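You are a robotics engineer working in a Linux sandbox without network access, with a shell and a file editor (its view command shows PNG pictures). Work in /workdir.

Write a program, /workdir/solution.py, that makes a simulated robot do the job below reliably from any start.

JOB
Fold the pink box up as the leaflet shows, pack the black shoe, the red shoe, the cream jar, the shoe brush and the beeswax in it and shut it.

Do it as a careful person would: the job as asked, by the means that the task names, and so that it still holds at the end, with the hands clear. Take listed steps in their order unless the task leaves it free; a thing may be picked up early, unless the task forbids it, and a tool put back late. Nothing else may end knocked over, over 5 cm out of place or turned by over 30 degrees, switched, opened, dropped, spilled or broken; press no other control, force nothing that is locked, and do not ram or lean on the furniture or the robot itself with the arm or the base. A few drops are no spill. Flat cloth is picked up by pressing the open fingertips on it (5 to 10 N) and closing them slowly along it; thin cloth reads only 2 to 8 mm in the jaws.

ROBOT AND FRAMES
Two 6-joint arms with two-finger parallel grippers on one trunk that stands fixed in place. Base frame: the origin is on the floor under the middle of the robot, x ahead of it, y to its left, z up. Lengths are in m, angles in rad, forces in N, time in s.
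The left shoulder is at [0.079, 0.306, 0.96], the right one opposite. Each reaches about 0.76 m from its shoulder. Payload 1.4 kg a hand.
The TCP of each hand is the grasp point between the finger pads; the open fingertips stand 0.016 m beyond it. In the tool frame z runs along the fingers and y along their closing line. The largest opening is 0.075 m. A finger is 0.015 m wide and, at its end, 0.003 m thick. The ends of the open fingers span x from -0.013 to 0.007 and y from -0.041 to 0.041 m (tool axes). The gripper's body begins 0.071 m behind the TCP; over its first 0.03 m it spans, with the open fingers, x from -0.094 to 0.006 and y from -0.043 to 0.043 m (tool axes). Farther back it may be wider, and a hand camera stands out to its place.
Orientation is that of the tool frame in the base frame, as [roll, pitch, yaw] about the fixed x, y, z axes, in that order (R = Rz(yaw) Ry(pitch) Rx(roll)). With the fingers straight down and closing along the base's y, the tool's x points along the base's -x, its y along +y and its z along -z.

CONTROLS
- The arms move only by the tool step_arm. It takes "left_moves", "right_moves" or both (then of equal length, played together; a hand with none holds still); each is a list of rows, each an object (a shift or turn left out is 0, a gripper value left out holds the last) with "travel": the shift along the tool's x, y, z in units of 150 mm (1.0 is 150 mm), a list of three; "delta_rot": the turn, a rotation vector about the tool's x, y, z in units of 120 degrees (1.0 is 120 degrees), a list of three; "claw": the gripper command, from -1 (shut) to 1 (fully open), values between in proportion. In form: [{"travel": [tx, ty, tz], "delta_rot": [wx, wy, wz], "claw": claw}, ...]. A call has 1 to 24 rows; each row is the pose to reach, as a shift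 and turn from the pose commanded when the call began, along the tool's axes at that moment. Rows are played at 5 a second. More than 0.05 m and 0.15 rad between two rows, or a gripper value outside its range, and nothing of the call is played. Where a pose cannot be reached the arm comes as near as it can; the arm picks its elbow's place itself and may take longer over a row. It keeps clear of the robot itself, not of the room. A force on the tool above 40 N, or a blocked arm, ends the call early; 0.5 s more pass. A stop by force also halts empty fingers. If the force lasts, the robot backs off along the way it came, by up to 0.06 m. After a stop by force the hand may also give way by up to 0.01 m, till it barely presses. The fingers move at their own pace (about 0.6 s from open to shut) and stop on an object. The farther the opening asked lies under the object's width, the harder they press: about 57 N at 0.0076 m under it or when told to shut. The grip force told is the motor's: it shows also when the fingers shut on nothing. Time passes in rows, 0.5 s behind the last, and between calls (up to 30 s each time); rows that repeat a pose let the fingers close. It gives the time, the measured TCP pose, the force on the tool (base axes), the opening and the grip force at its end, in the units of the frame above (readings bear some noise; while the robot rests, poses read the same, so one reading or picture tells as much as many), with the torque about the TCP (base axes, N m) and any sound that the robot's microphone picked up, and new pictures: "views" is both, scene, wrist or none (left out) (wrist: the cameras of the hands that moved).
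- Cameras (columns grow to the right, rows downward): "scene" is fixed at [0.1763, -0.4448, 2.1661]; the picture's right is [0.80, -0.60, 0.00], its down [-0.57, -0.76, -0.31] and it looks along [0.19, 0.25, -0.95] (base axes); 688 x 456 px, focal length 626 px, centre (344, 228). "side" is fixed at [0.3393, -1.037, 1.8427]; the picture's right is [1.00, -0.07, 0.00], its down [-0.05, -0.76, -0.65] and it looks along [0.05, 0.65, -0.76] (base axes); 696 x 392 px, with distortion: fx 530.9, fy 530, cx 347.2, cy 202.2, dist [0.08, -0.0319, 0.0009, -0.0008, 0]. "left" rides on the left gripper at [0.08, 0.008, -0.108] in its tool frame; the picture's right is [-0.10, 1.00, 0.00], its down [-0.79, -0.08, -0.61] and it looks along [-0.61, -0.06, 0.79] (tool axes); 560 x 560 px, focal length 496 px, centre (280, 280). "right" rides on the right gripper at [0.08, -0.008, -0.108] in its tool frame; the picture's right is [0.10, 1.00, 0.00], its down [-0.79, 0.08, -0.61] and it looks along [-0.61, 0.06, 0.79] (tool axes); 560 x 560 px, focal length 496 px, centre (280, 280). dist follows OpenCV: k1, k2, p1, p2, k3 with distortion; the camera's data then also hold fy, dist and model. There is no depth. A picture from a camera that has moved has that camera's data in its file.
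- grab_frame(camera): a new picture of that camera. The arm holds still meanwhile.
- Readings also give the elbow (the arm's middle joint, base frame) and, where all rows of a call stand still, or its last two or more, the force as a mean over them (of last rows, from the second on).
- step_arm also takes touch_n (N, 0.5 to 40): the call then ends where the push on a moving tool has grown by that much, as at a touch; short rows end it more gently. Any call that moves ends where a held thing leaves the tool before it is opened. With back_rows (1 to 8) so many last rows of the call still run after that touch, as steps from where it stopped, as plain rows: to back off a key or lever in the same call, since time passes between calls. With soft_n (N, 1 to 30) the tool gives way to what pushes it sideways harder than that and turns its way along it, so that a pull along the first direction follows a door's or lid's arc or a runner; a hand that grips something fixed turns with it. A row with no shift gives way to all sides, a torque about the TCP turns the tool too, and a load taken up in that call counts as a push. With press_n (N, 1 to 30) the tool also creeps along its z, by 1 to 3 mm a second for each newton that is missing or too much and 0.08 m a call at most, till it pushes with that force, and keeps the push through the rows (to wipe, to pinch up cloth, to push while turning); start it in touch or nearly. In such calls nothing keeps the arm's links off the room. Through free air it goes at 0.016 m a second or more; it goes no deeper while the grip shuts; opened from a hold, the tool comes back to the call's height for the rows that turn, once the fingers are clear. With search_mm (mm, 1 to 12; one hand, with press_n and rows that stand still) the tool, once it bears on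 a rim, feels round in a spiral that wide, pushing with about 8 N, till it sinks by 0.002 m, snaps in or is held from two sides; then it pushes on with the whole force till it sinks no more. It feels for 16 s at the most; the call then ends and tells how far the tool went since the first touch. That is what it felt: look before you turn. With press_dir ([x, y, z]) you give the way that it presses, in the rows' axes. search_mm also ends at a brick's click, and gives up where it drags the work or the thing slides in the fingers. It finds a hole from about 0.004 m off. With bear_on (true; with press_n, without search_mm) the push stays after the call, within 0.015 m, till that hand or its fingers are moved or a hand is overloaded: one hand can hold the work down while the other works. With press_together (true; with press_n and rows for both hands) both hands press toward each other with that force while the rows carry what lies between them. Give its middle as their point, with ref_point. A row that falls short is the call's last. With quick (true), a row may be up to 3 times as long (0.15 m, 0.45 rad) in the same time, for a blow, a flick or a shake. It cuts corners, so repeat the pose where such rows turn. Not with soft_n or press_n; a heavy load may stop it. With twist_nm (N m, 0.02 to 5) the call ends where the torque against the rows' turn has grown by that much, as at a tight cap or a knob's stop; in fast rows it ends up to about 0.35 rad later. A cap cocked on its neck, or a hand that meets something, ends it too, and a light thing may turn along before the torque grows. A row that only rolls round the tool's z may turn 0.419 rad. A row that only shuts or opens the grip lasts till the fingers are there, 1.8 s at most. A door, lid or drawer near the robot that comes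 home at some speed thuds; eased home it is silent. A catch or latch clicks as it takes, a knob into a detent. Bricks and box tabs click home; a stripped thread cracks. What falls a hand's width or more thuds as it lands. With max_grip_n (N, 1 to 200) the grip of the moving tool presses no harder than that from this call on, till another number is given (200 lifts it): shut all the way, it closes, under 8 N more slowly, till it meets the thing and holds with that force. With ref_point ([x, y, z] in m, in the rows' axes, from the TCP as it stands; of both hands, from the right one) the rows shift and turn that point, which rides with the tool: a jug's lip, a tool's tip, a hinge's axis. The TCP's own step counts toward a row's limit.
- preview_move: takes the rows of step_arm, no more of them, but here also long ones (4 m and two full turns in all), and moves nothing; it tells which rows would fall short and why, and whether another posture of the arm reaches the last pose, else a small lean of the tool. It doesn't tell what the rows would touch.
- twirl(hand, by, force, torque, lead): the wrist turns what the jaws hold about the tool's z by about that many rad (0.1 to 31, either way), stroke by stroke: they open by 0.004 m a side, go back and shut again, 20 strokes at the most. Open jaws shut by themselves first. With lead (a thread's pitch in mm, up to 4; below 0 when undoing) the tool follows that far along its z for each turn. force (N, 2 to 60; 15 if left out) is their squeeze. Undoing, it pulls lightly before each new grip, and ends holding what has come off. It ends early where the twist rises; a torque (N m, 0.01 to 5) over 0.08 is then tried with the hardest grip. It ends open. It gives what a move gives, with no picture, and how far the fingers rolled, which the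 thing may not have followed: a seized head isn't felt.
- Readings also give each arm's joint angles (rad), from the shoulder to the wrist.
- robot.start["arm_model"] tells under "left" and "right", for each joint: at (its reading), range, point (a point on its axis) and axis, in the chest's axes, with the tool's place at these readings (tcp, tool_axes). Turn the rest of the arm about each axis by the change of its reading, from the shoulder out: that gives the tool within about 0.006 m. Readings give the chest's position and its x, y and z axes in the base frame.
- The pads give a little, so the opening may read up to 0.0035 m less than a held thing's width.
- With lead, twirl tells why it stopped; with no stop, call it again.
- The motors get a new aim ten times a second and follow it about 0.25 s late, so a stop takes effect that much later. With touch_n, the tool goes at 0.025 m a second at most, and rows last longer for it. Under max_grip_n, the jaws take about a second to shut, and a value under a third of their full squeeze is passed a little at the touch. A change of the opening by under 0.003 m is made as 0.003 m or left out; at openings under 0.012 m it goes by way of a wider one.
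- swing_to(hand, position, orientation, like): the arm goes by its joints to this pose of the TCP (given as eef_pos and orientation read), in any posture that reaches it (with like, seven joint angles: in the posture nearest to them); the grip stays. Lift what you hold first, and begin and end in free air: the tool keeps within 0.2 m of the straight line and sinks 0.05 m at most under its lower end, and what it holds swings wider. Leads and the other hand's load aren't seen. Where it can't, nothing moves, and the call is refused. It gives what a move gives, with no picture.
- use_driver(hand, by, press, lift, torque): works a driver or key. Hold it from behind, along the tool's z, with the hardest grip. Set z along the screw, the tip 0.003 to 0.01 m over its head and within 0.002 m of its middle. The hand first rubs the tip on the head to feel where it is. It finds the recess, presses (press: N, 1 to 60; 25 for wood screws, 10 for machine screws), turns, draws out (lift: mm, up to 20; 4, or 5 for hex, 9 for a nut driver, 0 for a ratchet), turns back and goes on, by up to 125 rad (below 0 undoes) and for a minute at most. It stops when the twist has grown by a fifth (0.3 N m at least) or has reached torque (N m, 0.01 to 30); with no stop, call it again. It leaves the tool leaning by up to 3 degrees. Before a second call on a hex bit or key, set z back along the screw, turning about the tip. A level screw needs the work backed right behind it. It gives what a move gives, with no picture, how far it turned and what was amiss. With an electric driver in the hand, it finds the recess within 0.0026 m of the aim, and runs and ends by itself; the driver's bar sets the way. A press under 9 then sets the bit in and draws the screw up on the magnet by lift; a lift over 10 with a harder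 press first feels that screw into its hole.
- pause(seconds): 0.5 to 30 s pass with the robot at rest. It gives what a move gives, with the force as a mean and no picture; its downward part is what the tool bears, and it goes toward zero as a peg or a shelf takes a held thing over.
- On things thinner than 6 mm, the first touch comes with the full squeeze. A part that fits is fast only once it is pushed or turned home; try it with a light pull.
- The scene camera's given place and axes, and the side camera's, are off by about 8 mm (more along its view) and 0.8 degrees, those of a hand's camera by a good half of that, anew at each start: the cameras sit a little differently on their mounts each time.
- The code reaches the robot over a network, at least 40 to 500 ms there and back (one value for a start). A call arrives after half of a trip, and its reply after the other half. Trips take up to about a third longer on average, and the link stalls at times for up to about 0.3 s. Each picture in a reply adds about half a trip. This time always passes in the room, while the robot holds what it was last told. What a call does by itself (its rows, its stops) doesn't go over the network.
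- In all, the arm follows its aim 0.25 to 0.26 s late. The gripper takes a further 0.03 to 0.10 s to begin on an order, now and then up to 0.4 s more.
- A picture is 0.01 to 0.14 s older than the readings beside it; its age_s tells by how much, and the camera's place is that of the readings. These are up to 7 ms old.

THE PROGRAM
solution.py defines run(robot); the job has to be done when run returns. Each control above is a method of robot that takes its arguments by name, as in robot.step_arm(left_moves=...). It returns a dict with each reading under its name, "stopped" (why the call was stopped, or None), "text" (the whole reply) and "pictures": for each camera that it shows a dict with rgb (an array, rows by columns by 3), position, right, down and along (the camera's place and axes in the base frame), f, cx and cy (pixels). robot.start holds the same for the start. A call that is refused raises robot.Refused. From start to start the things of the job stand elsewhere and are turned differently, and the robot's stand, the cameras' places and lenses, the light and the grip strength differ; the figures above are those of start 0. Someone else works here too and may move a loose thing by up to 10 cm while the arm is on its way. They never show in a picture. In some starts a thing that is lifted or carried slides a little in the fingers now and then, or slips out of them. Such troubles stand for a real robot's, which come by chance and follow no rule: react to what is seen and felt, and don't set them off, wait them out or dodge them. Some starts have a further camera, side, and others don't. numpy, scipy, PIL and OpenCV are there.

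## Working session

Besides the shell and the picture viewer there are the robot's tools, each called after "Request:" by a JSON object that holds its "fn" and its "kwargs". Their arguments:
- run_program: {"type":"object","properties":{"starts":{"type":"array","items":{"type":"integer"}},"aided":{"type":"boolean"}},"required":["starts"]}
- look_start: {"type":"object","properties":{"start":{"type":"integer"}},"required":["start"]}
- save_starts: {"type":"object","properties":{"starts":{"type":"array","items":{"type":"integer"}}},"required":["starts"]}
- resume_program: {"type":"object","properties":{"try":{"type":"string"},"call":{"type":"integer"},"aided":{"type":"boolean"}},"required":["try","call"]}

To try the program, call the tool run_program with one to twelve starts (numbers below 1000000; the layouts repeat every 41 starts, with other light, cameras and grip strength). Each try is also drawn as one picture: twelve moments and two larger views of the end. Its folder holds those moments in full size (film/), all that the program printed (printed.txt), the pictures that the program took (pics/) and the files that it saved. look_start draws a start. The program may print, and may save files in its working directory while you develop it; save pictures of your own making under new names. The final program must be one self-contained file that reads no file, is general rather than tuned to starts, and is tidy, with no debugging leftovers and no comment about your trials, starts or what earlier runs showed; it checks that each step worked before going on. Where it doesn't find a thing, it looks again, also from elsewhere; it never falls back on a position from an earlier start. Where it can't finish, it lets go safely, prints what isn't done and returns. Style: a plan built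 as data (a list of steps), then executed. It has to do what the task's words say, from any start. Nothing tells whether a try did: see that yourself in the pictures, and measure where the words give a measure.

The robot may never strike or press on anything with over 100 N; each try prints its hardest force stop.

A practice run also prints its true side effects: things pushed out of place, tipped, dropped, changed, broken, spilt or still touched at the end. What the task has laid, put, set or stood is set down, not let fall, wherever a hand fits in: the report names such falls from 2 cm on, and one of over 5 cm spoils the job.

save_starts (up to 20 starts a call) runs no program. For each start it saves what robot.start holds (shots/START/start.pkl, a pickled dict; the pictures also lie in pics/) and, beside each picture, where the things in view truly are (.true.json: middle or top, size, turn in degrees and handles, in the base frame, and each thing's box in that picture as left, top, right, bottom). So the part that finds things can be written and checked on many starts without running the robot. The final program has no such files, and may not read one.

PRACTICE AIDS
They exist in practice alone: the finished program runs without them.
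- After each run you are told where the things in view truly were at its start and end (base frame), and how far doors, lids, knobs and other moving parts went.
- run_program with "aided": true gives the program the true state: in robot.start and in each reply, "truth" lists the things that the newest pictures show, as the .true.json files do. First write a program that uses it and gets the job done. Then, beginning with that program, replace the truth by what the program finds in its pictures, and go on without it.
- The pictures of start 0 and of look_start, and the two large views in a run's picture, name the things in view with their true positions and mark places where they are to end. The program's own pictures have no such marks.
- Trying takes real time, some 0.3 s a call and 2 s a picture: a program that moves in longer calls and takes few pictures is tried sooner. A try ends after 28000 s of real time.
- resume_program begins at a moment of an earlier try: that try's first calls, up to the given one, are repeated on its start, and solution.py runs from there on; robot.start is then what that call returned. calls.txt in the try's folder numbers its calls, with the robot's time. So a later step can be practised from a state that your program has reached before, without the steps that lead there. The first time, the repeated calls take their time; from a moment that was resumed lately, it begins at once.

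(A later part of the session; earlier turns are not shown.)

```bash
cd /workdir
cat top.py; grep -l leaflet shots/*/pics/*.true.json | wc -l; python3 - <<'E'
import json,glob
for n in range(41):
    d={}
    for f in glob.glob(f'shots/{n}/pics/*.true.json'):
        for t in json.load(open(f))['things']: d[t['name']]=t
    b=d.get('pink box'); l=d.get('leaflet')
    print(n, b and (b['centre'][:2], b['yaw']), l and {k:v for k,v in l.items() if k not in ('name','box')})
E
```

```text
from t0 import *
import sys
ns=list(map(int,sys.argv[1:])); T=[]
for n in ns:
    s=pickle.load(open(f'shots/{n}/start.pkl','rb')); pic=s['pictures']['scene']; p,R=cam(pic)
    gx,gy=np.meshgrid(np.arange(0.95,0.0,-0.004),np.arange(0.6,-0.8,-0.004),indexing='ij'); X=np.c_[gx.ravel(),gy.ravel(),np.full(gx.size,.74)]
    u=proj(pic,p,R,X).astype(np.float32).reshape(*gx.shape,2); I=cv2.remap(pic['rgb'],u[...,0],u[...,1],cv2.INTER_LINEAR)
    for y in (.3,-.3): cv2.circle(I,(int((.6-y)/.004),int((.95-.06)/.004)),int(.53/.004),(0,255,0),1)
    for x in (.2,.4,.6): cv2.line(I,(0,int((.95-x)/.004)),(10,int((.95-x)/.004)),(255,255,0),1)
    cv2.putText(I,str(n),(5,18),0,.6,(255,255,0),2); T.append(I)
while len(T)%5: T.append(T[0]*0)
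cv2.imwrite('v/a.png',np.vstack([np.hstack(T[i:i+5]) for i in range(0,len(T),5)])[...,::-1])
0
0 ([0.485, -0.171], -10.0) None
1 ([0.344, -0.223], 8.0) None
2 ([0.415, -0.175], 7.0) None
3 ([0.441, -0.044], 5.0) None
4 ([0.318, -0.143], -171.0) None
5 ([0.401, -0.195], -4.0) None
6 ([0.483, -0.178], 7.0) None
7 ([0.485, -0.169], 12.0) None
8 ([0.448, -0.113], -9.0) None
9 ([0.335, -0.152], -16.0) None
10 ([0.417, -0.117], 5.0) None
11 ([0.522, -0.094], -23.0) None
12 ([0.392, -0.116], 4.0) None
13 ([0.389, -0.031], 83.0) None
14 ([0.391, -0.106], 4.0) None
15 ([0.396, -0.103], -149.0) None
16 ([0.421, -0.085], 17.0) None
17 ([0.39, -0.256], 11.0) None
18 ([0.369, -0.078], -2.0) None
19 ([0.426, -0.145], -11.0) None
20 ([0.448, -0.174], -6.0) None
21 ([0.353, -0.163], -4.0) None
22 ([0.398, -0.135], -166.0) None
23 ([0.451, -0.095], -165.0) None
24 ([0.445, -0.074], -174.0) None
25 ([0.5, -0.138], 19.0) None
26 ([0.431, -0.202], 0.0) None
27 ([0.433, -0.149], 2.0) None
28 ([0.451, 0.001], 12.0) None
29 ([0.478, -0.185], 10.0) None
30 ([0.382, -0.055], 33.0) None
31 ([0.344, -0.134], 12.0) None
32 ([0.353, -0.015], 163.0) None
33 ([0.447, -0.043], 13.0) None
34 ([0.398, 0.01], 166.0) None
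35 ([0.413, -0.13], 33.0) None
36 ([0.362, -0.087], -24.0) None
37 ([0.335, -0.161], 8.0) None
38 ([0.474, -0.204], 1.0) None
39 ([0.409, -0.137], 31.0) None
40 ([0.511, 0.016], -161.0) None
```

```bash
cd /workdir && python3 top.py $(seq 0 19) && cp v/a.png v/b.png && python3 top.py $(seq 20 40)
```

```text
(no output)
```

View /workdir/v/b.png

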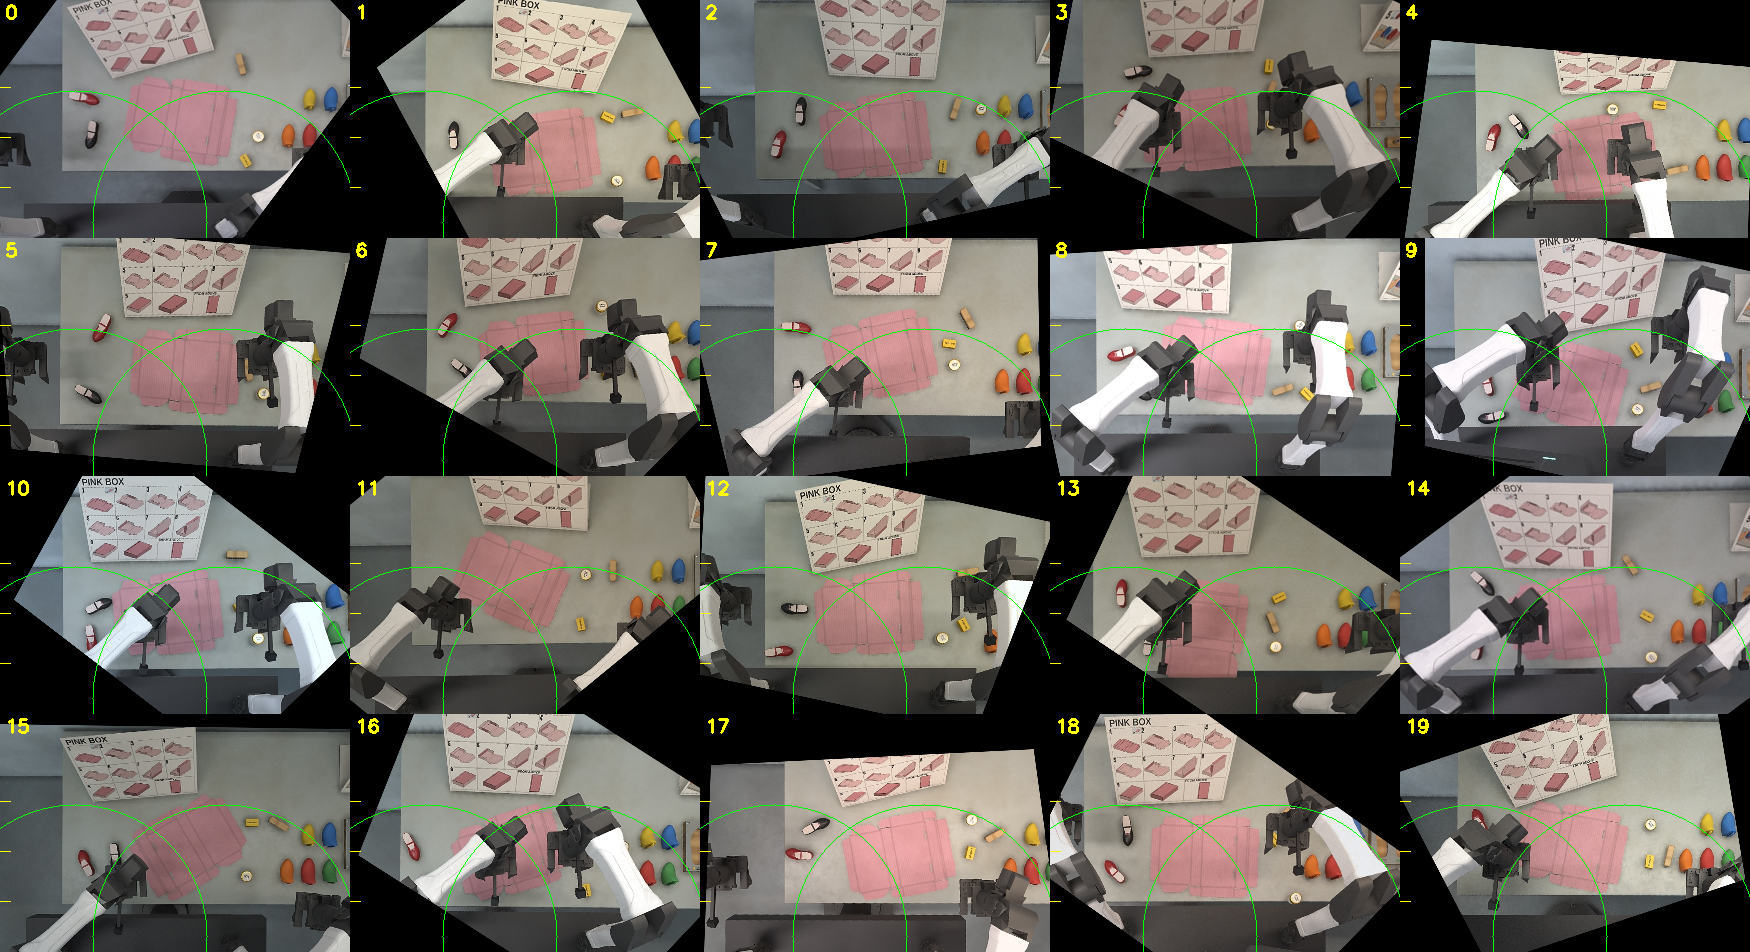

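View /workdir/v/a.png

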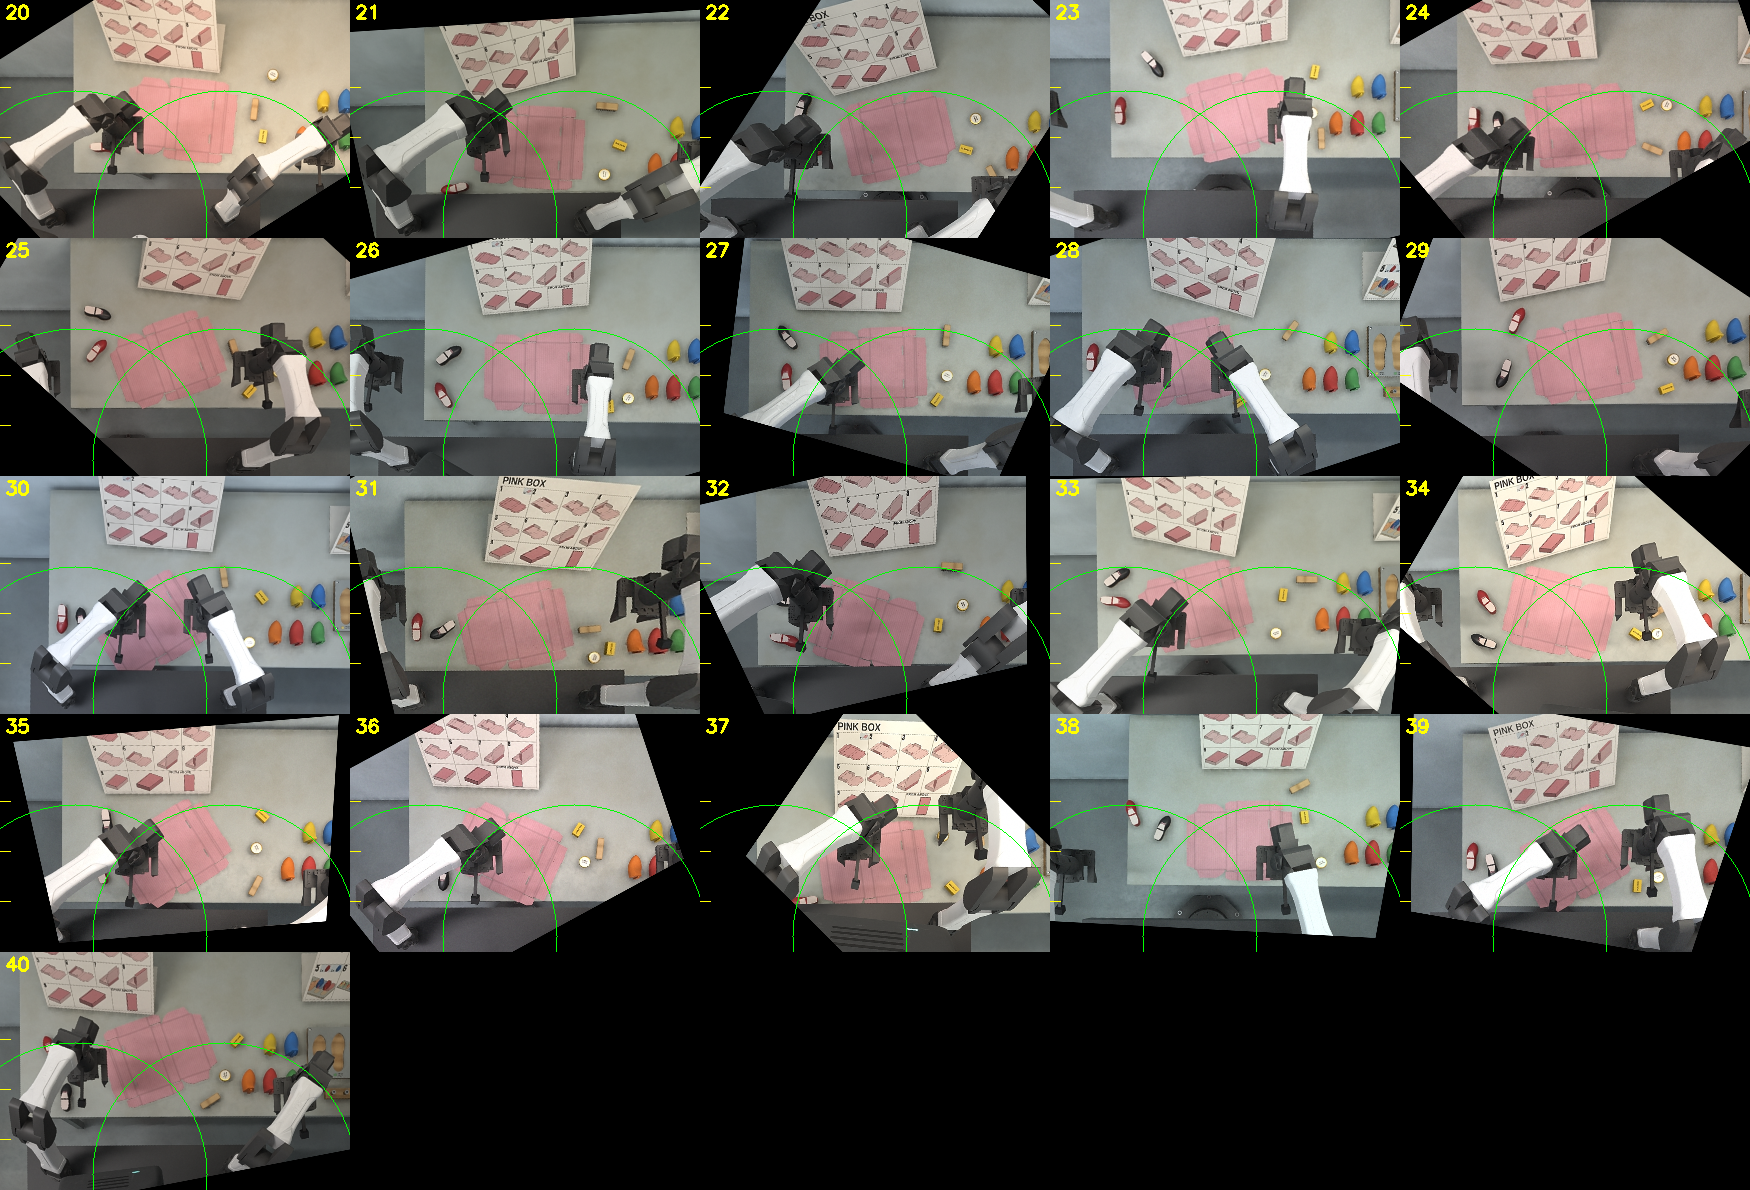

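```bash
cd /workdir && cat > src/f_plan.py <<'E'
# ---------------------------------------------------------------- arranging the two arms

FINGER_END = 6.3            # half the width of a fingertip
HOLD = 22.0                 # N with which a hand holds the blank down
ENOUGH = 22.0               # more room than this is worth nothing


class Finger:
    """One finger, steered in the cross-section of a crease: x outward and z up from the hinge line."""

    def __init__(self, arm, frame, sense, along, pitch):
        self.arm, self.frame, self.sense, self.along, self.pitch = arm, frame, sense, along, pitch

    def spot(self, gap, inner=False):
        return np.array([-FINGER_END * np.sign(self.pitch), self.sense * (gap if inner else -gap) / 2, TIP])

    def at(self, x, z, lean, gap, force=(0, 0), inner=False):
        """The outer finger's tip, or the inner one's, at a point; lean tips the hand outward."""
        spot = self.spot(gap, inner)
        turn = ry(lean) @ rz(90 * self.sense) @ DOWN @ ry(self.pitch)
        return Pose(self.frame @ shift(x, self.along, z) @ turn @ shift(*-spot), gap,
                    self.frame[:3, :3] @ (force[0], 0, force[1]), spot)

    def place(self):
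        return apply(inverse(self.frame) @ self.arm.tool(), self.arm.goal.at)[::2]

    def push(self):
        return (self.arm.push() @ self.frame[:3, :3])[::2]


class Hold:
    """Both open fingertips pressing the blank to the table."""

    def __init__(self, arm, box, spot, roll, lean, gap=OPEN):
        self.arm, self.gap = arm, gap
        self.frame, self.turn = box @ shift(*spot, CARD), rz(roll) @ DOWN @ ry(lean)
        self.spot = np.array([-FINGER_END * np.sign(lean), 0, TIP])

    def at(self, height, press=0.0, aside=(0, 0, 0)):
        return Pose(self.frame @ shift(z=height) @ self.turn @ shift(*-self.spot), self.gap,
                    np.add((0, 0, -press), aside), self.spot)


class Sweep:
    """The room that an arm has on a way, and the balls that it fills there as it stands and as it is commanded."""

    def __init__(self, arm, poses, obstacles):
        self.room, self.balls = ENOUGH, []
        for pose in poses:
            expected, command, margin = arm.plan(pose)
            strain = inverse(forward(arm.hand, expected)) @ forward(arm.hand, command)
            self.room = min(self.room, 100 * margin, 100 - np.linalg.norm(strain[:3, 3]))
            if self.room < 0:
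                return
            real, aimed = (balls(arm.hand, q, pose.gap) for q in (expected, command))
            self.balls.append((real, aimed))
            self.room = min(self.room, beam_clearance(real), beam_clearance(aimed), (real[:, 2] - RADII)[8:].min() - TABLE)
            if len(obstacles):
                self.room = min(self.room, (np.linalg.norm(real[:, None] - obstacles, axis=2).min(1) - RADII).min())
        self.balls = np.array(self.balls)

    def beside(self, other):
        gaps = np.linalg.norm(self.balls[:, :, :, None] - other.balls[-1][:, None], axis=-1) - RADII[:, None] - RADII
        return gaps.min()


def arrange(ways, holds, obstacles=()):
    """The best pair of a working way and a hold by the other hand. Both come as (choice, poses, cost)."""
    def usable(options):
        sweeps = [(choice, Sweep(choice.arm, poses, obstacles), cost) for choice, poses, cost in options]
        return sorted([option for option in sweeps if option[1].room > 0], key=lambda option: option[2] - option[1].room)

    best, holds = (-np.inf, None, None), usable(holds)
    for way, sweep, cost in usable(ways):
        for hold, held, hold_cost in holds:
            bound = min(sweep.room, held.room) - cost - hold_cost
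            if hold.arm is not way.arm and bound > best[0]:
                score = min(bound, sweep.beside(held) - cost - hold_cost)
                best = max(best, (score, way, hold), key=lambda option: option[0])
    return best


E
cat > scan1.py <<'E'
exec(open('dry.py').read())
import itertools, multiprocessing as mp
def side_way(f, L=41.1, R=10.5):
    return [f.at(L+5, 70, 8, L+12), f.at(L, -1.5, 8, L+12, (-R, -1)), f.at(L*.7+1, L*.7-1, 8, L+2, (-7.5, 1)), f.at(1.5, L-10, 8, 24, (-7.5, 0)), f.at(-23, 21, 8, 24, (-4.5, -5.5))]
def ev(a):
    x, y, b = a; box = shift(x, y, TABLE) @ rz(b); F = box @ CREASE['right side']
    ways = [(f, side_way(f), abs(p)/8) for arm in cell.arms.values() for s in (1, -1) for p in (-30, -15, 0, 15, 30) for f in [Finger(arm, F, s, 0, p)]]
    holds = [(h, [h.at(70), h.at(0, HOLD)], abs(l)/15+abs(r)/15) for arm in cell.arms.values() for sx in (-55, -90) for r in (-35, 0, 35) for r0 in (0, 180) for l in (-30, -15, 0, 15, 30) for h in [Hold(arm, box, (sx, 0), r+r0, l)]]
    s, f, h = arrange(ways, holds)
    return (s, f.arm.hand[0]) if f else (-99, '-')
if __name__ == '__main__':
    X, Y, B = (320, 350, 380, 410, 440), (-120, -60, 0, 60, 120), range(0, 181, 15)
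    t = time.time(); A = list(itertools.product(X, Y, B)); R = dict(zip(A, mp.get_context('fork').Pool(2).map(ev, A))); print(time.time()-t)
    print('          ', *['%4d' % b for b in B])
    for x in X:
        for y in Y: print('%4d %4d ' % (x, y), *['%3.0f%s' % R[x, y, b] if R[x, y, b][0] > -20 else '   .' for b in B])
        print()
E
OMP_NUM_THREADS=1 python3 scan1.py
```

```text
32.20516753196716
              0   15   30   45   60   75   90  105  120  135  150  165  180
 320 -120   -1r   1r   4l   7l  20l  21l  22l  20l  18l  17l    .    .    .
 320  -60    2r   8r  11l  19l  21l  21l  21l  20l  18l  18l    .    .    .
 320    0   -2r  12r  13l  19l  21l  21l  21l  22l  20l  18l    .    .    .
 320   60    2l  11l  19l  19l  21l  21l  21l  21l  20l  18l    .    .    .
 320  120   -2l  -3l  17l  18l  21l  21l  21l  20l  20l  11l    .    .    .

 350 -120    9r   5r   7l  17l  19l  21l  22l  20l  18l  18l   8l    .    .
 350  -60    9r  10r   8l  17l  21l  21l  21l  22l  19l  18l  14l    .    .
 350    0    3r   6l  13l  21l  21l  21l  21l  22l  20l  18l  16l    .    .
 350   60    8l  13l  16l  19l  21l  21l  21l  21l  21l  17l  13l    .    .
 350  120    9l  12l  20l  18l  20l  19l  20l  20l  16l   7l  -0l    .    .

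 380 -120    8r    .  10l  17l  19l  21l  22l  20l  18l  18l  13l  11l  14l
 380  -60   12r  -5l  11l  19l  19l  21l  21l  22l  20l  18l  14l   9l  12l
 380    0   -0r   8l  10l  19l  21l  21l  21l  22l  20l  18l  16l   6l   0l
 380   60   11l   7l  17l  19l  21l  21l  21l  21l  20l  11l   6l   2r  12r
 380  120    8l  11l  10l  16l  16l  16l  17l  18l   9l   1r   5r  17r  14r

 410 -120    2r    .    .  17l  18l  19l  22l  22l  20l  18l  18l  16l  13l
 410  -60   -0r    .  11l  17l  19l  21l  21l  22l  20l  18l  16l  15l  -2l
 410    0     .    .  11l  19l  19l  21l  21l  22l  18l  15l   7l   5l  -4r
 410   60   -1l   7l  10l  19l  21l  20l  20l  21l  12l   7l  -2l -11r  -2r
 410  120    2l   6l   9l   9l  11l  11l  11l   6l    . -15r  -8r  -3r  13r

 440 -120     .    .    .  13l  17l  19l  20l  22l  20l  18l  13l  11l  -8l
 440  -60     .    .    .  16l  19l  19l  22l  22l  19l  14l   8l   6l  -3l
 440    0     .    .   8l  16l  19l  21l  21l  21l  13l   9l   0l  -5l    .
 440   60     .    .   9l  13l  15l  16l  18l  14l   5l    .    .    .  -3r
 440  120     .   3l   2l   4l   6l   9l   5l    .    .    . -20r    .  -9r
```

```bash
cd /workdir && tail -n 8 runs/038_start7/printed.txt; tail -n 8 runs/038_start21/printed.txt; grep -n "slide(" runs/038_start7/solution.py; grep -n -A4 "^down" runs/042_start21/printed.txt
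```

```text
  REFUSED swing_to it found no way there; nothing moved
True [ 488.2 -166.6   12.2] [ 0.3  0.3  0.  -3.   0.1 -1.9] [-8.1  0.2  0.8 -0.1 -1. ] [ 3.8  2.3 -1.7  0.3 -0.  -0.1]
CHECKPOINT cal call 34 t42
down [-30.4 -19.7   4.6] [-1.9  0.6  8.5]
slid [-26.6 -18.2   4.8] [-0.1 -0.9 -0.6] [6.2 0.2 6. ] [-2.6  1.6  0. ] 386 -116 z741 yaw3 t0
up 386 -116 z741 yaw3 t0
0.9464285714285714 [ 388.5 -113.2    2.9] 386 -116 z741 yaw3 t0
CHECKPOINT slid call 45 t60
True [ 353.6 -163.9   -3.4] [ 0.2  0.9 -0.3  0.6 -0.4 -6.7] [ 0.7  1.  -0.2  0.2 -1.3] [ 2.6 -1.2  4.6 -0.1 -0.3  0.3]
True [ 356.2 -161.    -3.5] [ 0.7  1.1  0.3 -2.4 -1.1  3.6] [-4.5 -3.7  1.4  0.  -1.9] [-2.4  1.2 -7.4 -0.4  0.5  0.5]
CHECKPOINT cal call 33 t39
down [-28.6 -20.3   4.3] [-1.5  0.9  8.4]
slid [-28.3 -20.7   4.8] [ 0.2 -0.3  0.1] [-0.1 -3.8  7.4] [0.2 3.  0. ] 359 -105 z741 yaw-2 t0
up 359 -105 z741 yaw-2 t0
0.9787234042553191 [ 362.3 -102.3   -1.5] 359 -105 z741 yaw-2 t0
CHECKPOINT slid call 44 t53
746:def slide(cell, hand, goal, spot, press=6, mu=0.5):
761:    slide(cell, 'right', goal, (-30, -20))
30:down [ -1.5 -19.5   5. ] [-2.1 -0.7 14.3]
31-slid [51.3 -0.3  7. ] [  1.  -11.9  -0.6] [-7.6 -1.9  9.3] [9.8 0.4 0. ] 473 -76 z741 yaw6 t0
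32-up 462 -80 z742 yaw6 t0
33-0.9221183800623053 [462.3 -76.8   6. ] 462 -80 z742 yaw6 t0
34-left side right -1 30 tilt 36 margin 0.51
```

```bash
cd /workdir
python3 - <<'E'
s=open('src/a_geom.py').read()
s=s.replace("TIP = 15.0 ","TIP = 16.0 ")
s=s.replace('''def arm_clearance(centres, others):
    return (np.linalg.norm(centres[:, None] - others, axis=2) - RADII[:, None] - RADII).min()
''','''# The hand more finely: a finger's far edge and thickness along the tool's z, and the blocks behind the fingers.
FINGER_Z, FINGER_EDGE, FINGER_BACK = (-40, -31, -12, TIP), (-94, -45, -27, -6.3), (24, 15.4, 7.5, 2.7)
BLOCKS = np.array([((-94, -45, -90), (7, 45, -62)), ((-76, -32, -200), (-12, 32, -85)), ((0, -20, -138), (98, 20, -104))])


def hand_clearance(tool, gap, points):
    """How far the hand is from the nearest of the points."""
    points = apply(inverse(tool), points)
    x, y, z = points[:, 0], abs(points[:, 1]) - gap / 2, points[:, 2]
    finger = np.max([0.75 * (np.interp(z, FINGER_Z, FINGER_EDGE) - x), x - 6.6, -y,
                     y - np.interp(z, FINGER_Z, FINGER_BACK), z - TIP, -70 - z], axis=0)
    blocks = np.maximum(BLOCKS[:, :1] - points, points - BLOCKS[:, 1:]).max(2)
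    return min(finger.min(), blocks.min())


def hand_height(tool, gap):
    """How far the hand, its fingers aside, is above the table."""
    knuckles = [(x, side * (gap / 2 + 24), -40) for x in (-94, 6.6) for side in (-1, 1)]
    blocks = np.where(tool[2, :3] > 0, BLOCKS[:, 0], BLOCKS[:, 1])
    return apply(tool, np.r_[knuckles, blocks])[:, 2].min() - TABLE
''')
s=s.replace("FRICTION = np.array","LOAD_FLEX = 0.4 * FLEX\nFRICTION = np.array")
open('src/a_geom.py','w').write(s)
s=open('src/c_arm.py').read()
s=s.replace("- FLEX * load","- LOAD_FLEX * load").replace("+ FLEX * load","+ LOAD_FLEX * load")
i=s.index("    def room(self"); j=s.index("    def swing(")
s=s[:i]+s[j:]
open('src/c_arm.py','w').write(s)
s=open('src/e_start.py').read()
s=s.replace("arm.room(pose) > 15","Sweep(arm, [pose]).room > 15")
open('src/e_start.py','w').write(s)
s=open('src/f_plan.py').read()
s=s.replace("def __init__(self, arm, poses, obstacles):","def __init__(self, arm, poses, obstacles=()):")
s=s.replace("""(real[:, 2] - RADII)[8:].min() - TABLE)""","""hand_height(pose.tool, pose.gap))""")
s=s.replace("""                self.room = min(self.room, (np.linalg.norm(real[:, None] - obstacles, axis=2).min(1) - RADII).min())""","""                self.room = min(self.room, hand_clearance(pose.tool, pose.gap, obstacles) + 3)""")
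open('src/f_plan.py','w').write(s)
E
cat > src/g_fold.py <<'E'
# ---------------------------------------------------------------- folding

def crease_frame(world, name):
    return world.panels()[PANELS[name][0]] @ CREASE[name]


def raised(world, *ignored):
    """Points on the rims of the panels that stand off the table."""
    rims = [apply(pose, RIMS[name][0]) for name, pose in world.panels().items() if name not in ignored]
    points = np.concatenate(rims)
    return points[points[:, 2] > TABLE + 12]


def holds(cell, spots, rolls, cost=lambda spot: 0.0):
    box = cell.world.box()
    options = [(Hold(arm, box, spot, roll + flip, lean), cost(spot) + abs(lean) / 15)
               for arm in cell.arms.values() for spot in spots for roll in rolls for flip in (0, 180)
               for lean in (-30, -15, 0, 15)]
    return [(hold, [hold.at(75), hold.at(0, HOLD)], cost) for hold, cost in options]


def take_places(cell, way, hover, hold):
    """Bring the working hand over its place and the other one down on the blank; gives how the blank has moved."""
    world, before = cell.world, cell.world.box()
    park(cell, hold.arm.hand)
    way.arm.swing(hover)
    world.doubt_box(3, 1)
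    world.see_box(cell.look(way.arm.hand))
    moved = world.box() @ inverse(before)
    way.frame, hold.frame = moved @ way.frame, moved @ hold.frame
    hold.arm.swing(hold.at(75))
    hold.arm.move(hold.at(10))
    hold.arm.settle(1.5)
    hold.arm.move(hold.at(0), hold.at(0, HOLD), step=5)


def leave_places(cell, way, hold):
    hold.arm.move(hold.at(0), step=8)
    hold.arm.move(hold.at(75))
    park(cell, hold.arm.hand, way.arm.hand)


class SideStroke(Finger):
    """The outer finger's pad lifts a side wall by its edge and pushes it over."""

    WIDTH, YIELD, LEAN = 41.1, 5.7, 8.0

    def beside(self, height, force=(0, 0), off=5.0):
        return self.at(self.WIDTH + off, height - CARD / 2, self.LEAN, self.WIDTH + 16, force)

    def along_arc(self, angle, rest, overlap, most=7.5):
        """The pose with the wall at an angle, its edge so far up the pad, and the force that this takes."""
        need = self.YIELD * np.clip((angle - rest) / (18 + 0.4 * rest), 0, 1)
        gap = np.interp(angle, (30, 80), (self.WIDTH + 16, 24))
        if angle <= 90:
            inward = min(most, max(need, 2.0) / max(sin(angle), 0.01))
            lift = (need - inward * sin(angle)) / max(cos(angle), 0.3)
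            x, z = self.WIDTH * cos(angle) + CARD / 2 * sin(angle), self.WIDTH * sin(angle) - CARD / 2 * cos(angle)
            return self.at(x - overlap * sin(self.LEAN), z - overlap, self.LEAN, gap, (-inward, lift))
        radius = self.WIDTH - overlap
        x, z = radius * cos(angle) + CARD / 2 * sin(angle), radius * sin(angle) - CARD / 2 * cos(angle)
        return self.at(x, z, self.LEAN, gap, need * self.WIDTH / radius * np.array([-sin(angle), cos(angle)]))

    def outline(self):
        return [self.beside(75), self.along_arc(20, 0, 0, 10.5), self.along_arc(50, 5, 3), self.along_arc(90, 25, 10),
                self.along_arc(140, 25, 10)]


def side_options(cell, name):
    frame, outward = crease_frame(cell.world, name), np.sign(CREASE[name][0, 3])
    strokes = [SideStroke(arm, frame, sense, 0, pitch) for arm in cell.arms.values() for sense in (1, -1)
               for pitch in (-30, -20, -10, 0, 10, 20)]
    return ([(stroke, stroke.outline(), abs(stroke.pitch) / 8) for stroke in strokes],
            holds(cell, [(-outward * x, 0) for x in (50, 70, 95)], (-35, -15, 0, 15, 35)),
            raised(cell.world, name, name.replace("side", "front ear"), name.replace("side", "back ear")))


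def touch_table(finger, above, down):
    """Set the fingertip on the table, and take the height read there for the table's."""
    finger.arm.move(above)
    finger.arm.settle()
    finger.arm.move(Pose(down.tool, down.gap, at=down.at), down, step=5)
    error = apply(finger.arm.tool(), down.at)[2] - apply(down.tool, down.at)[2]
    if -1.5 < error < 4:
        finger.frame = shift(z=error) @ finger.frame


def fold_side(cell, name):
    score, stroke, hold = arrange(*side_options(cell, name))
    note(name, score, stroke, hold)
    arm = stroke.arm
    take_places(cell, stroke, stroke.beside(75), hold)
    touch_table(stroke, stroke.beside(10), stroke.beside(0, (0, -2)))
    show("down", stroke)
    arm.move(stroke.beside(0, (-3, -2), 0), stroke.beside(0, (-10.5, -1), 0), step=6)
    show("push", stroke)
    for angle in range(6, 34, 3):
        arm.move(stroke.along_arc(angle, 0, 0, 10.5), step=3)
        show(angle, stroke)
        if stroke.place()[1] > stroke.WIDTH * sin(21) - CARD / 2 or stroke.push()[0] > -4:
            break
    if stroke.push()[0] > -4:
        arm.move(stroke.at(0, 25, stroke.LEAN, arm.goal.gap))
    arm.move(stroke.beside(12), step=12)
    show("rel", stroke)
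    touch_table(stroke, stroke.beside(8), stroke.beside(0, (0, -2)))
    arm.move(stroke.beside(0, (-3, -2), 0), stroke.beside(0, (-7.5, -1), 0), step=6)
    show("push", stroke)
    arm.move(*[stroke.along_arc(angle, 5, 3) for angle in range(10, 56, 5)], step=3)
    show("up", stroke)
    arm.move(stroke.beside(25), stroke.beside(7), step=10)
    show("rel", stroke)
    arm.move(*[stroke.along_arc(angle, 25, 10) for angle in range(25, 91, 5)], step=5)
    show("90", stroke)
    arm.move(*[stroke.along_arc(angle, 25, 10) for angle in range(100, 141, 10)], step=5)
    cell.call("pause", seconds=6)
    show("140", stroke)
    arm.move(*[stroke.along_arc(angle, 180, 10) for angle in (130, 110, 90)], stroke.at(14, 31, stroke.LEAN, 40), step=8)
    arm.move(stroke.at(14, 75, stroke.LEAN, 40))
    show("rel", stroke)
    leave_places(cell, stroke, hold)
    cell.world.set_angle(name, 81, 5)


class EarStroke:
    """The shut fingers push an ear round its upright crease."""

    RADIUS, HEIGHT, REACH, FORCE = 34.0, 27.0, 14.0, 1.9

    def __init__(self, arm, world, name, turn):
        self.arm, self.frame = arm, world.box()
        hinge = inverse(self.frame) @ crease_frame(world, name)
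        self.hinge = hinge[:3, 3] + hinge[:3, 1] * (35 - hinge[2, 3]) / hinge[2, 1]
        self.start, self.inward = hinge[:3, 0], np.array([-np.sign(hinge[0, 3]), 0, 0])
        self.turn = inverse(rz(world.state[2])) @ turn
        section = [(x, y, 0) for x in (np.interp(TIP - self.REACH, FINGER_Z, FINGER_EDGE), FINGER_END) for y in (-5, 5)]
        self.section = apply(self.turn, np.subtract(section, (0, 0, self.REACH)))

    def at(self, angle, pushing=True, lift=0.0):
        along = self.start * cos(angle) + self.inward * sin(angle)
        normal = self.inward * cos(angle) - self.start * sin(angle)
        middle = self.section.mean(0)
        tip = self.hinge + along * (self.RADIUS - middle @ along) - normal * ((self.section @ normal).max() + CARD / 2)
        tool = self.frame @ shift(*tip[:2], self.HEIGHT + lift) @ self.turn @ shift(z=-TIP)
        return Pose(tool, 0.0, self.frame[:3, :3] @ normal * self.FORCE * pushing)

    def outline(self):
        return [self.at(-20, False, 45), self.at(-20, False), self.at(40), self.at(100), self.at(155)]


def ear_options(cell, name):
    world, outward = cell.world, np.sign(CREASE[name][0, 3])
    point = crease_frame(world, name)[:3, 3]
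    options = [(EarStroke(arm, world, name, upright(hand, point, lean, tilt, roll)), np.hypot(lean, tilt) / 6)
               for hand, arm in cell.arms.items() for roll in (-90, -45, 0, 45, 90)
               for lean, tilt in ((0, 0), (15, 0), (0, 15), (0, -15))]
    return ([(stroke, stroke.outline(), cost) for stroke, cost in options],
            holds(cell, [(-outward * x, 0) for x in (50, 75)], (-45, 0, 45, 90)),
            raised(world, name, PANELS[name][0]))


def fold_ear(cell, name):
    score, stroke, hold = arrange(*ear_options(cell, name))
    note(name, score, stroke, hold)
    arm = stroke.arm
    take_places(cell, stroke, Pose(stroke.at(-20, False, 45).tool, OPEN), hold)
    arm.move(stroke.at(-20, False, 45), stroke.at(-20, False, 45), stroke.at(-20, False, 20))
    arm.settle(1.5)
    arm.move(stroke.at(-20, False), *[stroke.at(angle) for angle in range(5, 156, 15)], step=6)
    cell.call("pause", seconds=4)
    show("over", stroke)
    arm.move(*[stroke.at(angle, False) for angle in range(140, 64, -15)], stroke.at(65, False, 45), step=10)
    show("rel", stroke)
    leave_places(cell, stroke, hold)
    cell.world.set_angle(name, 80, 8)


E
cat >> dev.py <<'E'
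def note(name, score, way, hold=None):
    print('==', name, 'score %.0f' % score, way.arm.hand, {k: v for k, v in way.__dict__.items() if isinstance(v, (int, float))}, hold and (apply(inverse(DEV.cell.world.box()) @ hold.frame, (0,0,0))[:2], hold.turn[:3,2].round(2).tolist()))
def show(tag, f):
    if isinstance(f, Finger): print(' ', tag, 'tip', f.place(), 'P', f.push(), 'g%.0f' % f.arm.gap(), hinges())
    else: print(' ', tag, 'miss', (f.arm.tool()-f.arm.goal.tool)[:3,3], 'P', f.arm.push(), 'g%.0f' % f.arm.gap(), hinges())
def scene(cell):
    w = cell.world; w.doubt_box(5, 2); s = w.see_box(cell.look('scene'), None, (5, 4, 3, 2, 2)); print('scene %.2f' % s, w.state[:3], ' '.join('%s%.0f' % (v, w.angle(k[9:].replace('lid wing', 'wing'))) for k, v in SHORT.items() if abs(w.angle(k[9:].replace('lid wing', 'wing'))) > 1), '|', truebox(), hinges())
def slide(cell, hand, goal, spot, press=10, mu=0.38):
    arm, w = cell.arms[hand], cell.world; box = w.box()
    turn = rz(-(w.state[2]+bearing(goal[0,0],goal[1,0]))/2) @ upright(hand, apply(box, (*spot,0)))
    at = lambda b, z, f=(0,0,0): Pose(b @ shift(*spot, z+TIP) @ turn, OPEN, f)
    way = unit(apply(goal, (*spot,0))-apply(box, (*spot,0)))*mu*press
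    arm.swing(at(box, 70)); arm.move(at(box, 15)); arm.settle(); arm.move(at(box, 3), at(box, 3, (0,0,-press)), step=6)
    arm.move(at(box, 3, way+(0,0,-press)), at(goal, 3, way+(0,0,-press)), step=10, turn=3)
    arm.move(at(goal, 3, (0,0,-press)), at(goal, 3), at(goal, 90)); park(cell)
    w.state[:3] = goal[0,3], goal[1,3], bearing(goal[0,0],goal[1,0]); w.doubt_box(30, 10); v = cell.look('scene'); print('slid %.2f' % w.see_box(v, w.search_box(v, 40, 20, grain=4), (4,3,2,2)), w.state[:3], truebox())
E
cat > y2.py <<'E'
def run(robot):
    cell = begin(robot); DEV.strict = True; w = cell.world
    slide(cell, 'right', shift(380, -75, TABLE), (0, 0))
    for n in ('left side', 'right side'): fold_side(cell, n); scene(cell); checkpoint(cell, n.replace(' ', '_'))
    for n in ('left front ear', 'right front ear', 'left back ear', 'right back ear'): fold_ear(cell, n); scene(cell)
    checkpoint(cell, 'ears')
E
./mk.sh y2.py runs/038_start21/ck_slid.pkl
```

```text
call 44
```

Request:
{"fn": "resume_program", "kwargs": {"try": "038_start21", "call": 44, "aided": true}}

```text
start 21: the program crashed; ended at 76 s after 16 calls; force stops 0; side effects: none; picture: runs/052_start21/film.png
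truly, at the start (base frame, m): pink box middle [0.353, -0.163, 0.741], turned -4.0 degrees; black shoe middle [0.452, 0.184, 0.755], turned 130.0 degrees; pink box inside top [0.353, -0.161, 0.743], turned -4.0 degrees; red shoe middle [0.195, 0.19, 0.755], turned 11.0 degrees; cream jar middle [0.241, -0.394, 0.755], turned 174.0 degrees; shoe brush middle [0.505, -0.409, 0.753], turned 174.0 degrees; beeswax middle [0.355, -0.457, 0.751], turned -112.0 degrees; orange last forepart middle [0.276, -0.595, 0.767], turned -90.0 degrees; red last forepart middle [0.277, -0.68, 0.767], turned -90.0 degrees; pink box left lid wing middle [0.233, 0.023, 0.741], turned to 0.0 degrees (shut 90.0, open 0.0); pink box left back ear middle [0.218, -0.064, 0.741], turned to 0.0 degrees (shut 90.0, open 0.0); pink box lid middle [0.365, 0.011, 0.741], turned to -0.0 degrees (shut 90.0, open 0.0); pink box back wall middle [0.359, -0.073, 0.741], turned to -0.0 degrees (shut 90.0, open 0.0); green last forepart middle [0.276, -0.765, 0.767], turned -90.0 degrees; pink box lid flap middle [0.37, 0.091, 0.741], turned to 0.0 degrees (shut 90.0, open 0.0); pink box left side middle [0.211, -0.153, 0.741], turned to 0.0 degrees (shut 90.0, open 0.0)
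truly, at the end (base frame, m): pink box middle [0.376, -0.084, 0.741], turned -1.0 degrees; black shoe middle [0.46, 0.212, 0.755], turned 105.0 degrees; pink box inside top [0.376, -0.082, 0.743], turned -1.0 degrees; red shoe middle [0.195, 0.19, 0.755], turned 11.0 degrees; cream jar middle [0.241, -0.394, 0.755], turned 174.0 degrees; shoe brush middle [0.505, -0.409, 0.753], turned 174.0 degrees; beeswax middle [0.355, -0.457, 0.751], turned -112.0 degrees; pink box left side middle [0.233, -0.083, 0.742], turned to 0.3 degrees (shut 90.0, open 0.0); pink box right side middle [0.518, -0.086, 0.742], turned to 0.1 degrees (shut 90.0, open 0.0); pink box back wall middle [0.377, 0.006, 0.742], turned to 0.0 degrees (shut 90.0, open 0.0); pink box front wall middle [0.375, -0.174, 0.742], turned to 0.1 degrees (shut 90.0, open 0.0); pink box left back ear middle [0.235, 0.007, 0.742], turned to 0.2 degrees (shut 90.0, open 0.0); pink box left front ear middle [0.233, -0.174, 0.742], turned to 0.0 degrees (shut 90.0, open 0.0); pink box wall top middle [0.374, -0.198, 0.742], turned to 0.0 degrees (shut 90.0, open 0.0); pink box right back ear middle [0.519, 0.003, 0.742], turned to 0.3 degrees (shut 90.0, open 0.0); pink box right front ear middle [0.517, -0.177, 0.742], turned to 0.0 degrees (shut 90.0, open 0.0)
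truly, parts that move: pink box left lid wing turns from 90 (shut) to 0 (open) degrees: 0 at the start, 0 to 0.1 on the way, 0.1 at the end; pink box left back ear turns from 90 (shut) to 0 (open) degrees: 0 at the start, 0 to 0.2 on the way, 0.2 at the end; pink box lid turns from 90 (shut) to 0 (open) degrees: -0 at the start, -0 to -0 on the way, -0 at the end; pink box back wall turns from 90 (shut) to 0 (open) degrees: -0 at the start, -0 to -0 on the way, 0 at the end; pink box lid flap turns from 90 (shut) to 0 (open) degrees: 0 at the start, 0 to 0 on the way, 0 at the end; pink box left side turns from 90 (shut) to 0 (open) degrees: 0 at the start, 0 to 0.3 on the way, 0.3 at the end; pink box inner wall turns from 90 (shut) to 0 (open) degrees: -0 at the start, -0 to -0 on the way, -0 at the end; pink box left front ear turns from 90 (shut) to 0 (open) degrees: 0 at the start, 0 to 0 on the way, 0 at the end
slid 0.99 [378.2 -81.3  -0.4] 376 -84 z741 yaw-1 t0
== left side score 11 left {'sense': 1, 'along': 0, 'pitch': 0} (array([50.,  0.]), [0.0, -0.0, -1.0])
  !! right hand out of reach, approached as far as the arm can: row 2 (row 2: the arm would meet the other arm; short by 0.022 m and 0.0 rad)
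Traceback (most recent call last):
  File "solution.py", line 1082, in run
    for n in ('left side', 'right side'): fold_side(cell, n); scene(cell); checkpoint(cell, n.replace(' ', '_'))
                                          ~~~~~~~~~^^^^^^^^^
  File "solution.py", line 930, in fold_side
    take_places(cell, stroke, stroke.beside(75), hold)
    ~~~~~~~~~~~^^^^^^^^^^^^^^^^^^^^^^^^^^^^^^^^^^^^^^^
  File "solution.py", line 870, in take_places
    hold.arm.move(hold.at(10))
    ~~~~~~~~~~~~~^^^^^^^^^^^^^
  File "solution.py", line 392, in move
    return self.cell.play({self: self.rows(poses, step, turn)}, **options)
           ~~~~~~~~~~~~~~^^^^^^^^^^^^^^^^^^^^^^^^^^^^^^^^^^^^^^^^^^^^^^^^^
  File "solution.py", line 1060, in _devplay
    if not ok and getattr(DEV, 'strict', False): raise Stuck('stopped')
                                                 ^^^^^^^^^^^^^^^^^^^^^^
<run_path>.Stuck: stopped
```

```bash
cd /workdir && python3 - <<'E'
s=open('src/f_plan.py').read()
i=s.index("    def beside(self, other):"); j=s.index("def arrange(")
s=s[:i]+'''    def beside(self, hold):
        """The room between the arms while the hold is taken, with this hand at its start, and while it is kept."""
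        mine = np.r_[self.balls, self.balls[:1].repeat(len(hold.balls) - 1, 0)]
        others = np.r_[hold.balls[-1:].repeat(len(self.balls), 0), hold.balls[:-1]]
        return (np.linalg.norm(mine[:, :, :, None] - others[:, :, None], axis=-1) - RADII[:, None] - RADII).min()


'''+s[j:]
open('src/f_plan.py','w').write(s)
s=open('src/g_fold.py').read()
s=s.replace("[hold.at(75), hold.at(0, HOLD)]","[hold.at(65), hold.at(32), hold.at(0), hold.at(0, HOLD)]").replace("hold.at(75)","hold.at(65)")
s=s.replace("arm.move(stroke.at(14, 75, stroke.LEAN, 40))","arm.move(stroke.at(14, 60, stroke.LEAN, 40), stroke.beside(60))").replace("beside(75)","beside(60)")
s=s.replace("stroke.at(65, False, 45), step=10)","stroke.at(65, False, 30), stroke.at(-20, False, 45), step=10)")
open('src/g_fold.py','w').write(s)
E
./mk.sh y2.py runs/038_start21/ck_slid.pkl
```

```text
call 44
```

Request:
{"fn": "resume_program", "kwargs": {"try": "038_start21", "call": 44, "aided": true}}

```text
start 21: the program crashed; ended at 76 s after 16 calls; force stops 0; side effects: none; picture: runs/053_start21/film.png
truly, at the start (base frame, m): pink box middle [0.353, -0.163, 0.741], turned -4.0 degrees; black shoe middle [0.452, 0.184, 0.755], turned 130.0 degrees; pink box inside top [0.353, -0.161, 0.743], turned -4.0 degrees; red shoe middle [0.195, 0.19, 0.755], turned 11.0 degrees; cream jar middle [0.241, -0.394, 0.755], turned 174.0 degrees; shoe brush middle [0.505, -0.409, 0.753], turned 174.0 degrees; beeswax middle [0.355, -0.457, 0.751], turned -112.0 degrees; orange last forepart middle [0.276, -0.595, 0.767], turned -90.0 degrees; red last forepart middle [0.277, -0.68, 0.767], turned -90.0 degrees; pink box left lid wing middle [0.233, 0.023, 0.741], turned to 0.0 degrees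 (shut 90.0, open 0.0); pink box left back ear middle [0.218, -0.064, 0.741], turned to 0.0 degrees (shut 90.0, open 0.0); pink box lid middle [0.365, 0.011, 0.741], turned to -0.0 degrees (shut 90.0, open 0.0); pink box back wall middle [0.359, -0.073, 0.741], turned to -0.0 degrees (shut 90.0, open 0.0); green last forepart middle [0.276, -0.765, 0.767], turned -90.0 degrees; pink box lid flap middle [0.37, 0.091, 0.741], turned to 0.0 degrees (shut 90.0, open 0.0); pink box left side middle [0.211, -0.153, 0.741], turned to 0.0 degrees (shut 90.0, open 0.0)
truly, at the end (base frame, m): pink box middle [0.376, -0.082, 0.741], turned 0.0 degrees; black shoe middle [0.46, 0.214, 0.755], turned 102.0 degrees; pink box inside top [0.376, -0.08, 0.743], turned 0.0 degrees; red shoe middle [0.195, 0.19, 0.755], turned 11.0 degrees; cream jar middle [0.241, -0.394, 0.755], turned 174.0 degrees; shoe brush middle [0.505, -0.409, 0.753], turned 174.0 degrees; beeswax middle [0.355, -0.457, 0.751], turned -112.0 degrees; pink box left side middle [0.234, -0.081, 0.742], turned to 0.2 degrees (shut 90.0, open 0.0); pink box right side middle [0.518, -0.083, 0.742], turned to 0.2 degrees (shut 90.0, open 0.0); pink box back wall middle [0.377, 0.008, 0.741], turned to 0.0 degrees (shut 90.0, open 0.0); pink box front wall middle [0.375, -0.172, 0.742], turned to 0.1 degrees (shut 90.0, open 0.0); pink box left back ear middle [0.235, 0.008, 0.742], turned to 0.2 degrees (shut 90.0, open 0.0); pink box left front ear middle [0.233, -0.172, 0.742], turned to 0.0 degrees (shut 90.0, open 0.0); pink box wall top middle [0.375, -0.196, 0.742], turned to 0.0 degrees (shut 90.0, open 0.0); pink box right back ear middle [0.519, 0.006, 0.742], turned to 0.2 degrees (shut 90.0, open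 0.0); pink box right front ear middle [0.517, -0.175, 0.742], turned to 0.0 degrees (shut 90.0, open 0.0)
truly, parts that move: pink box left lid wing turns from 90 (shut) to 0 (open) degrees: 0 at the start, 0 to 0 on the way, 0 at the end; pink box left back ear turns from 90 (shut) to 0 (open) degrees: 0 at the start, 0 to 0.2 on the way, 0.2 at the end; pink box lid turns from 90 (shut) to 0 (open) degrees: -0 at the start, -0 to -0 on the way, 0 at the end; pink box back wall turns from 90 (shut) to 0 (open) degrees: -0 at the start, -0 to -0 on the way, 0 at the end; pink box lid flap turns from 90 (shut) to 0 (open) degrees: 0 at the start, 0 to 0 on the way, 0 at the end; pink box left side turns from 90 (shut) to 0 (open) degrees: 0 at the start, 0 to 0.2 on the way, 0.2 at the end; pink box inner wall turns from 90 (shut) to 0 (open) degrees: -0 at the start, -0 to -0 on the way, -0 at the end; pink box left front ear turns from 90 (shut) to 0 (open) degrees: 0 at the start, 0 to 0 on the way, 0 at the end
slid 0.97 [378.6 -79.3  -0.1] 376 -82 z741 yaw0 t0
== left side score 9 left {'sense': 1, 'along': 0, 'pitch': 0} (array([50.,  0.]), [0.0, -0.0, -1.0])
  !! right hand out of reach, approached as far as the arm can: row 3 (row 3: the arm would meet the other arm; short by 0.004 m and 0.0 rad)
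Traceback (most recent call last):
  File "solution.py", line 1084, in run
    for n in ('left side', 'right side'): fold_side(cell, n); scene(cell); checkpoint(cell, n.replace(' ', '_'))
                                          ~~~~~~~~~^^^^^^^^^
  File "solution.py", line 932, in fold_side
    take_places(cell, stroke, stroke.beside(60), hold)
    ~~~~~~~~~~~^^^^^^^^^^^^^^^^^^^^^^^^^^^^^^^^^^^^^^^
  File "solution.py", line 872, in take_places
    hold.arm.move(hold.at(10))
    ~~~~~~~~~~~~~^^^^^^^^^^^^^
  File "solution.py", line 392, in move
    return self.cell.play({self: self.rows(poses, step, turn)}, **options)
           ~~~~~~~~~~~~~~^^^^^^^^^^^^^^^^^^^^^^^^^^^^^^^^^^^^^^^^^^^^^^^^^
  File "solution.py", line 1062, in _devplay
    if not ok and getattr(DEV, 'strict', False): raise Stuck('stopped')
                                                 ^^^^^^^^^^^^^^^^^^^^^^
<run_path>.Stuck: stopped
```

```bash
cd /workdir && ls runs/053_start21/film | tail -5; tail -n 3 runs/053_start21/calls.txt | cut -c1-600; python3 - <<'E'
import cv2
i=cv2.imread('runs/053_start21/film.png'); print(i.shape); cv2.imwrite('v/a.png', i[600:])
E
ls old; ls runs/041_start21 runs/040_start21
```

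```text
07_68s.png
08_68s.png
09_75s.png
10_75s.png
11_76s.png
58 73.0 s grab_frame
59 74.9 s swing_to
60 76.1 s step_arm
(1000, 1280, 3)
dry.py
e1.py
e2.py
e3.py
e4.py
e5.py
e6.py
e7.py
e8.py
g0.py
k0.py
k1.py
t1.py
t2.py
t3.py
t4.py
t5.py
t6.py
t7.py
tab2.py
runs/040_start21:
calls.txt
film
film.png
pics
printed.txt
solution.py

runs/041_start21:
calls.txt
film
film.png
pics
printed.txt
probes.pkl
solution.py
```

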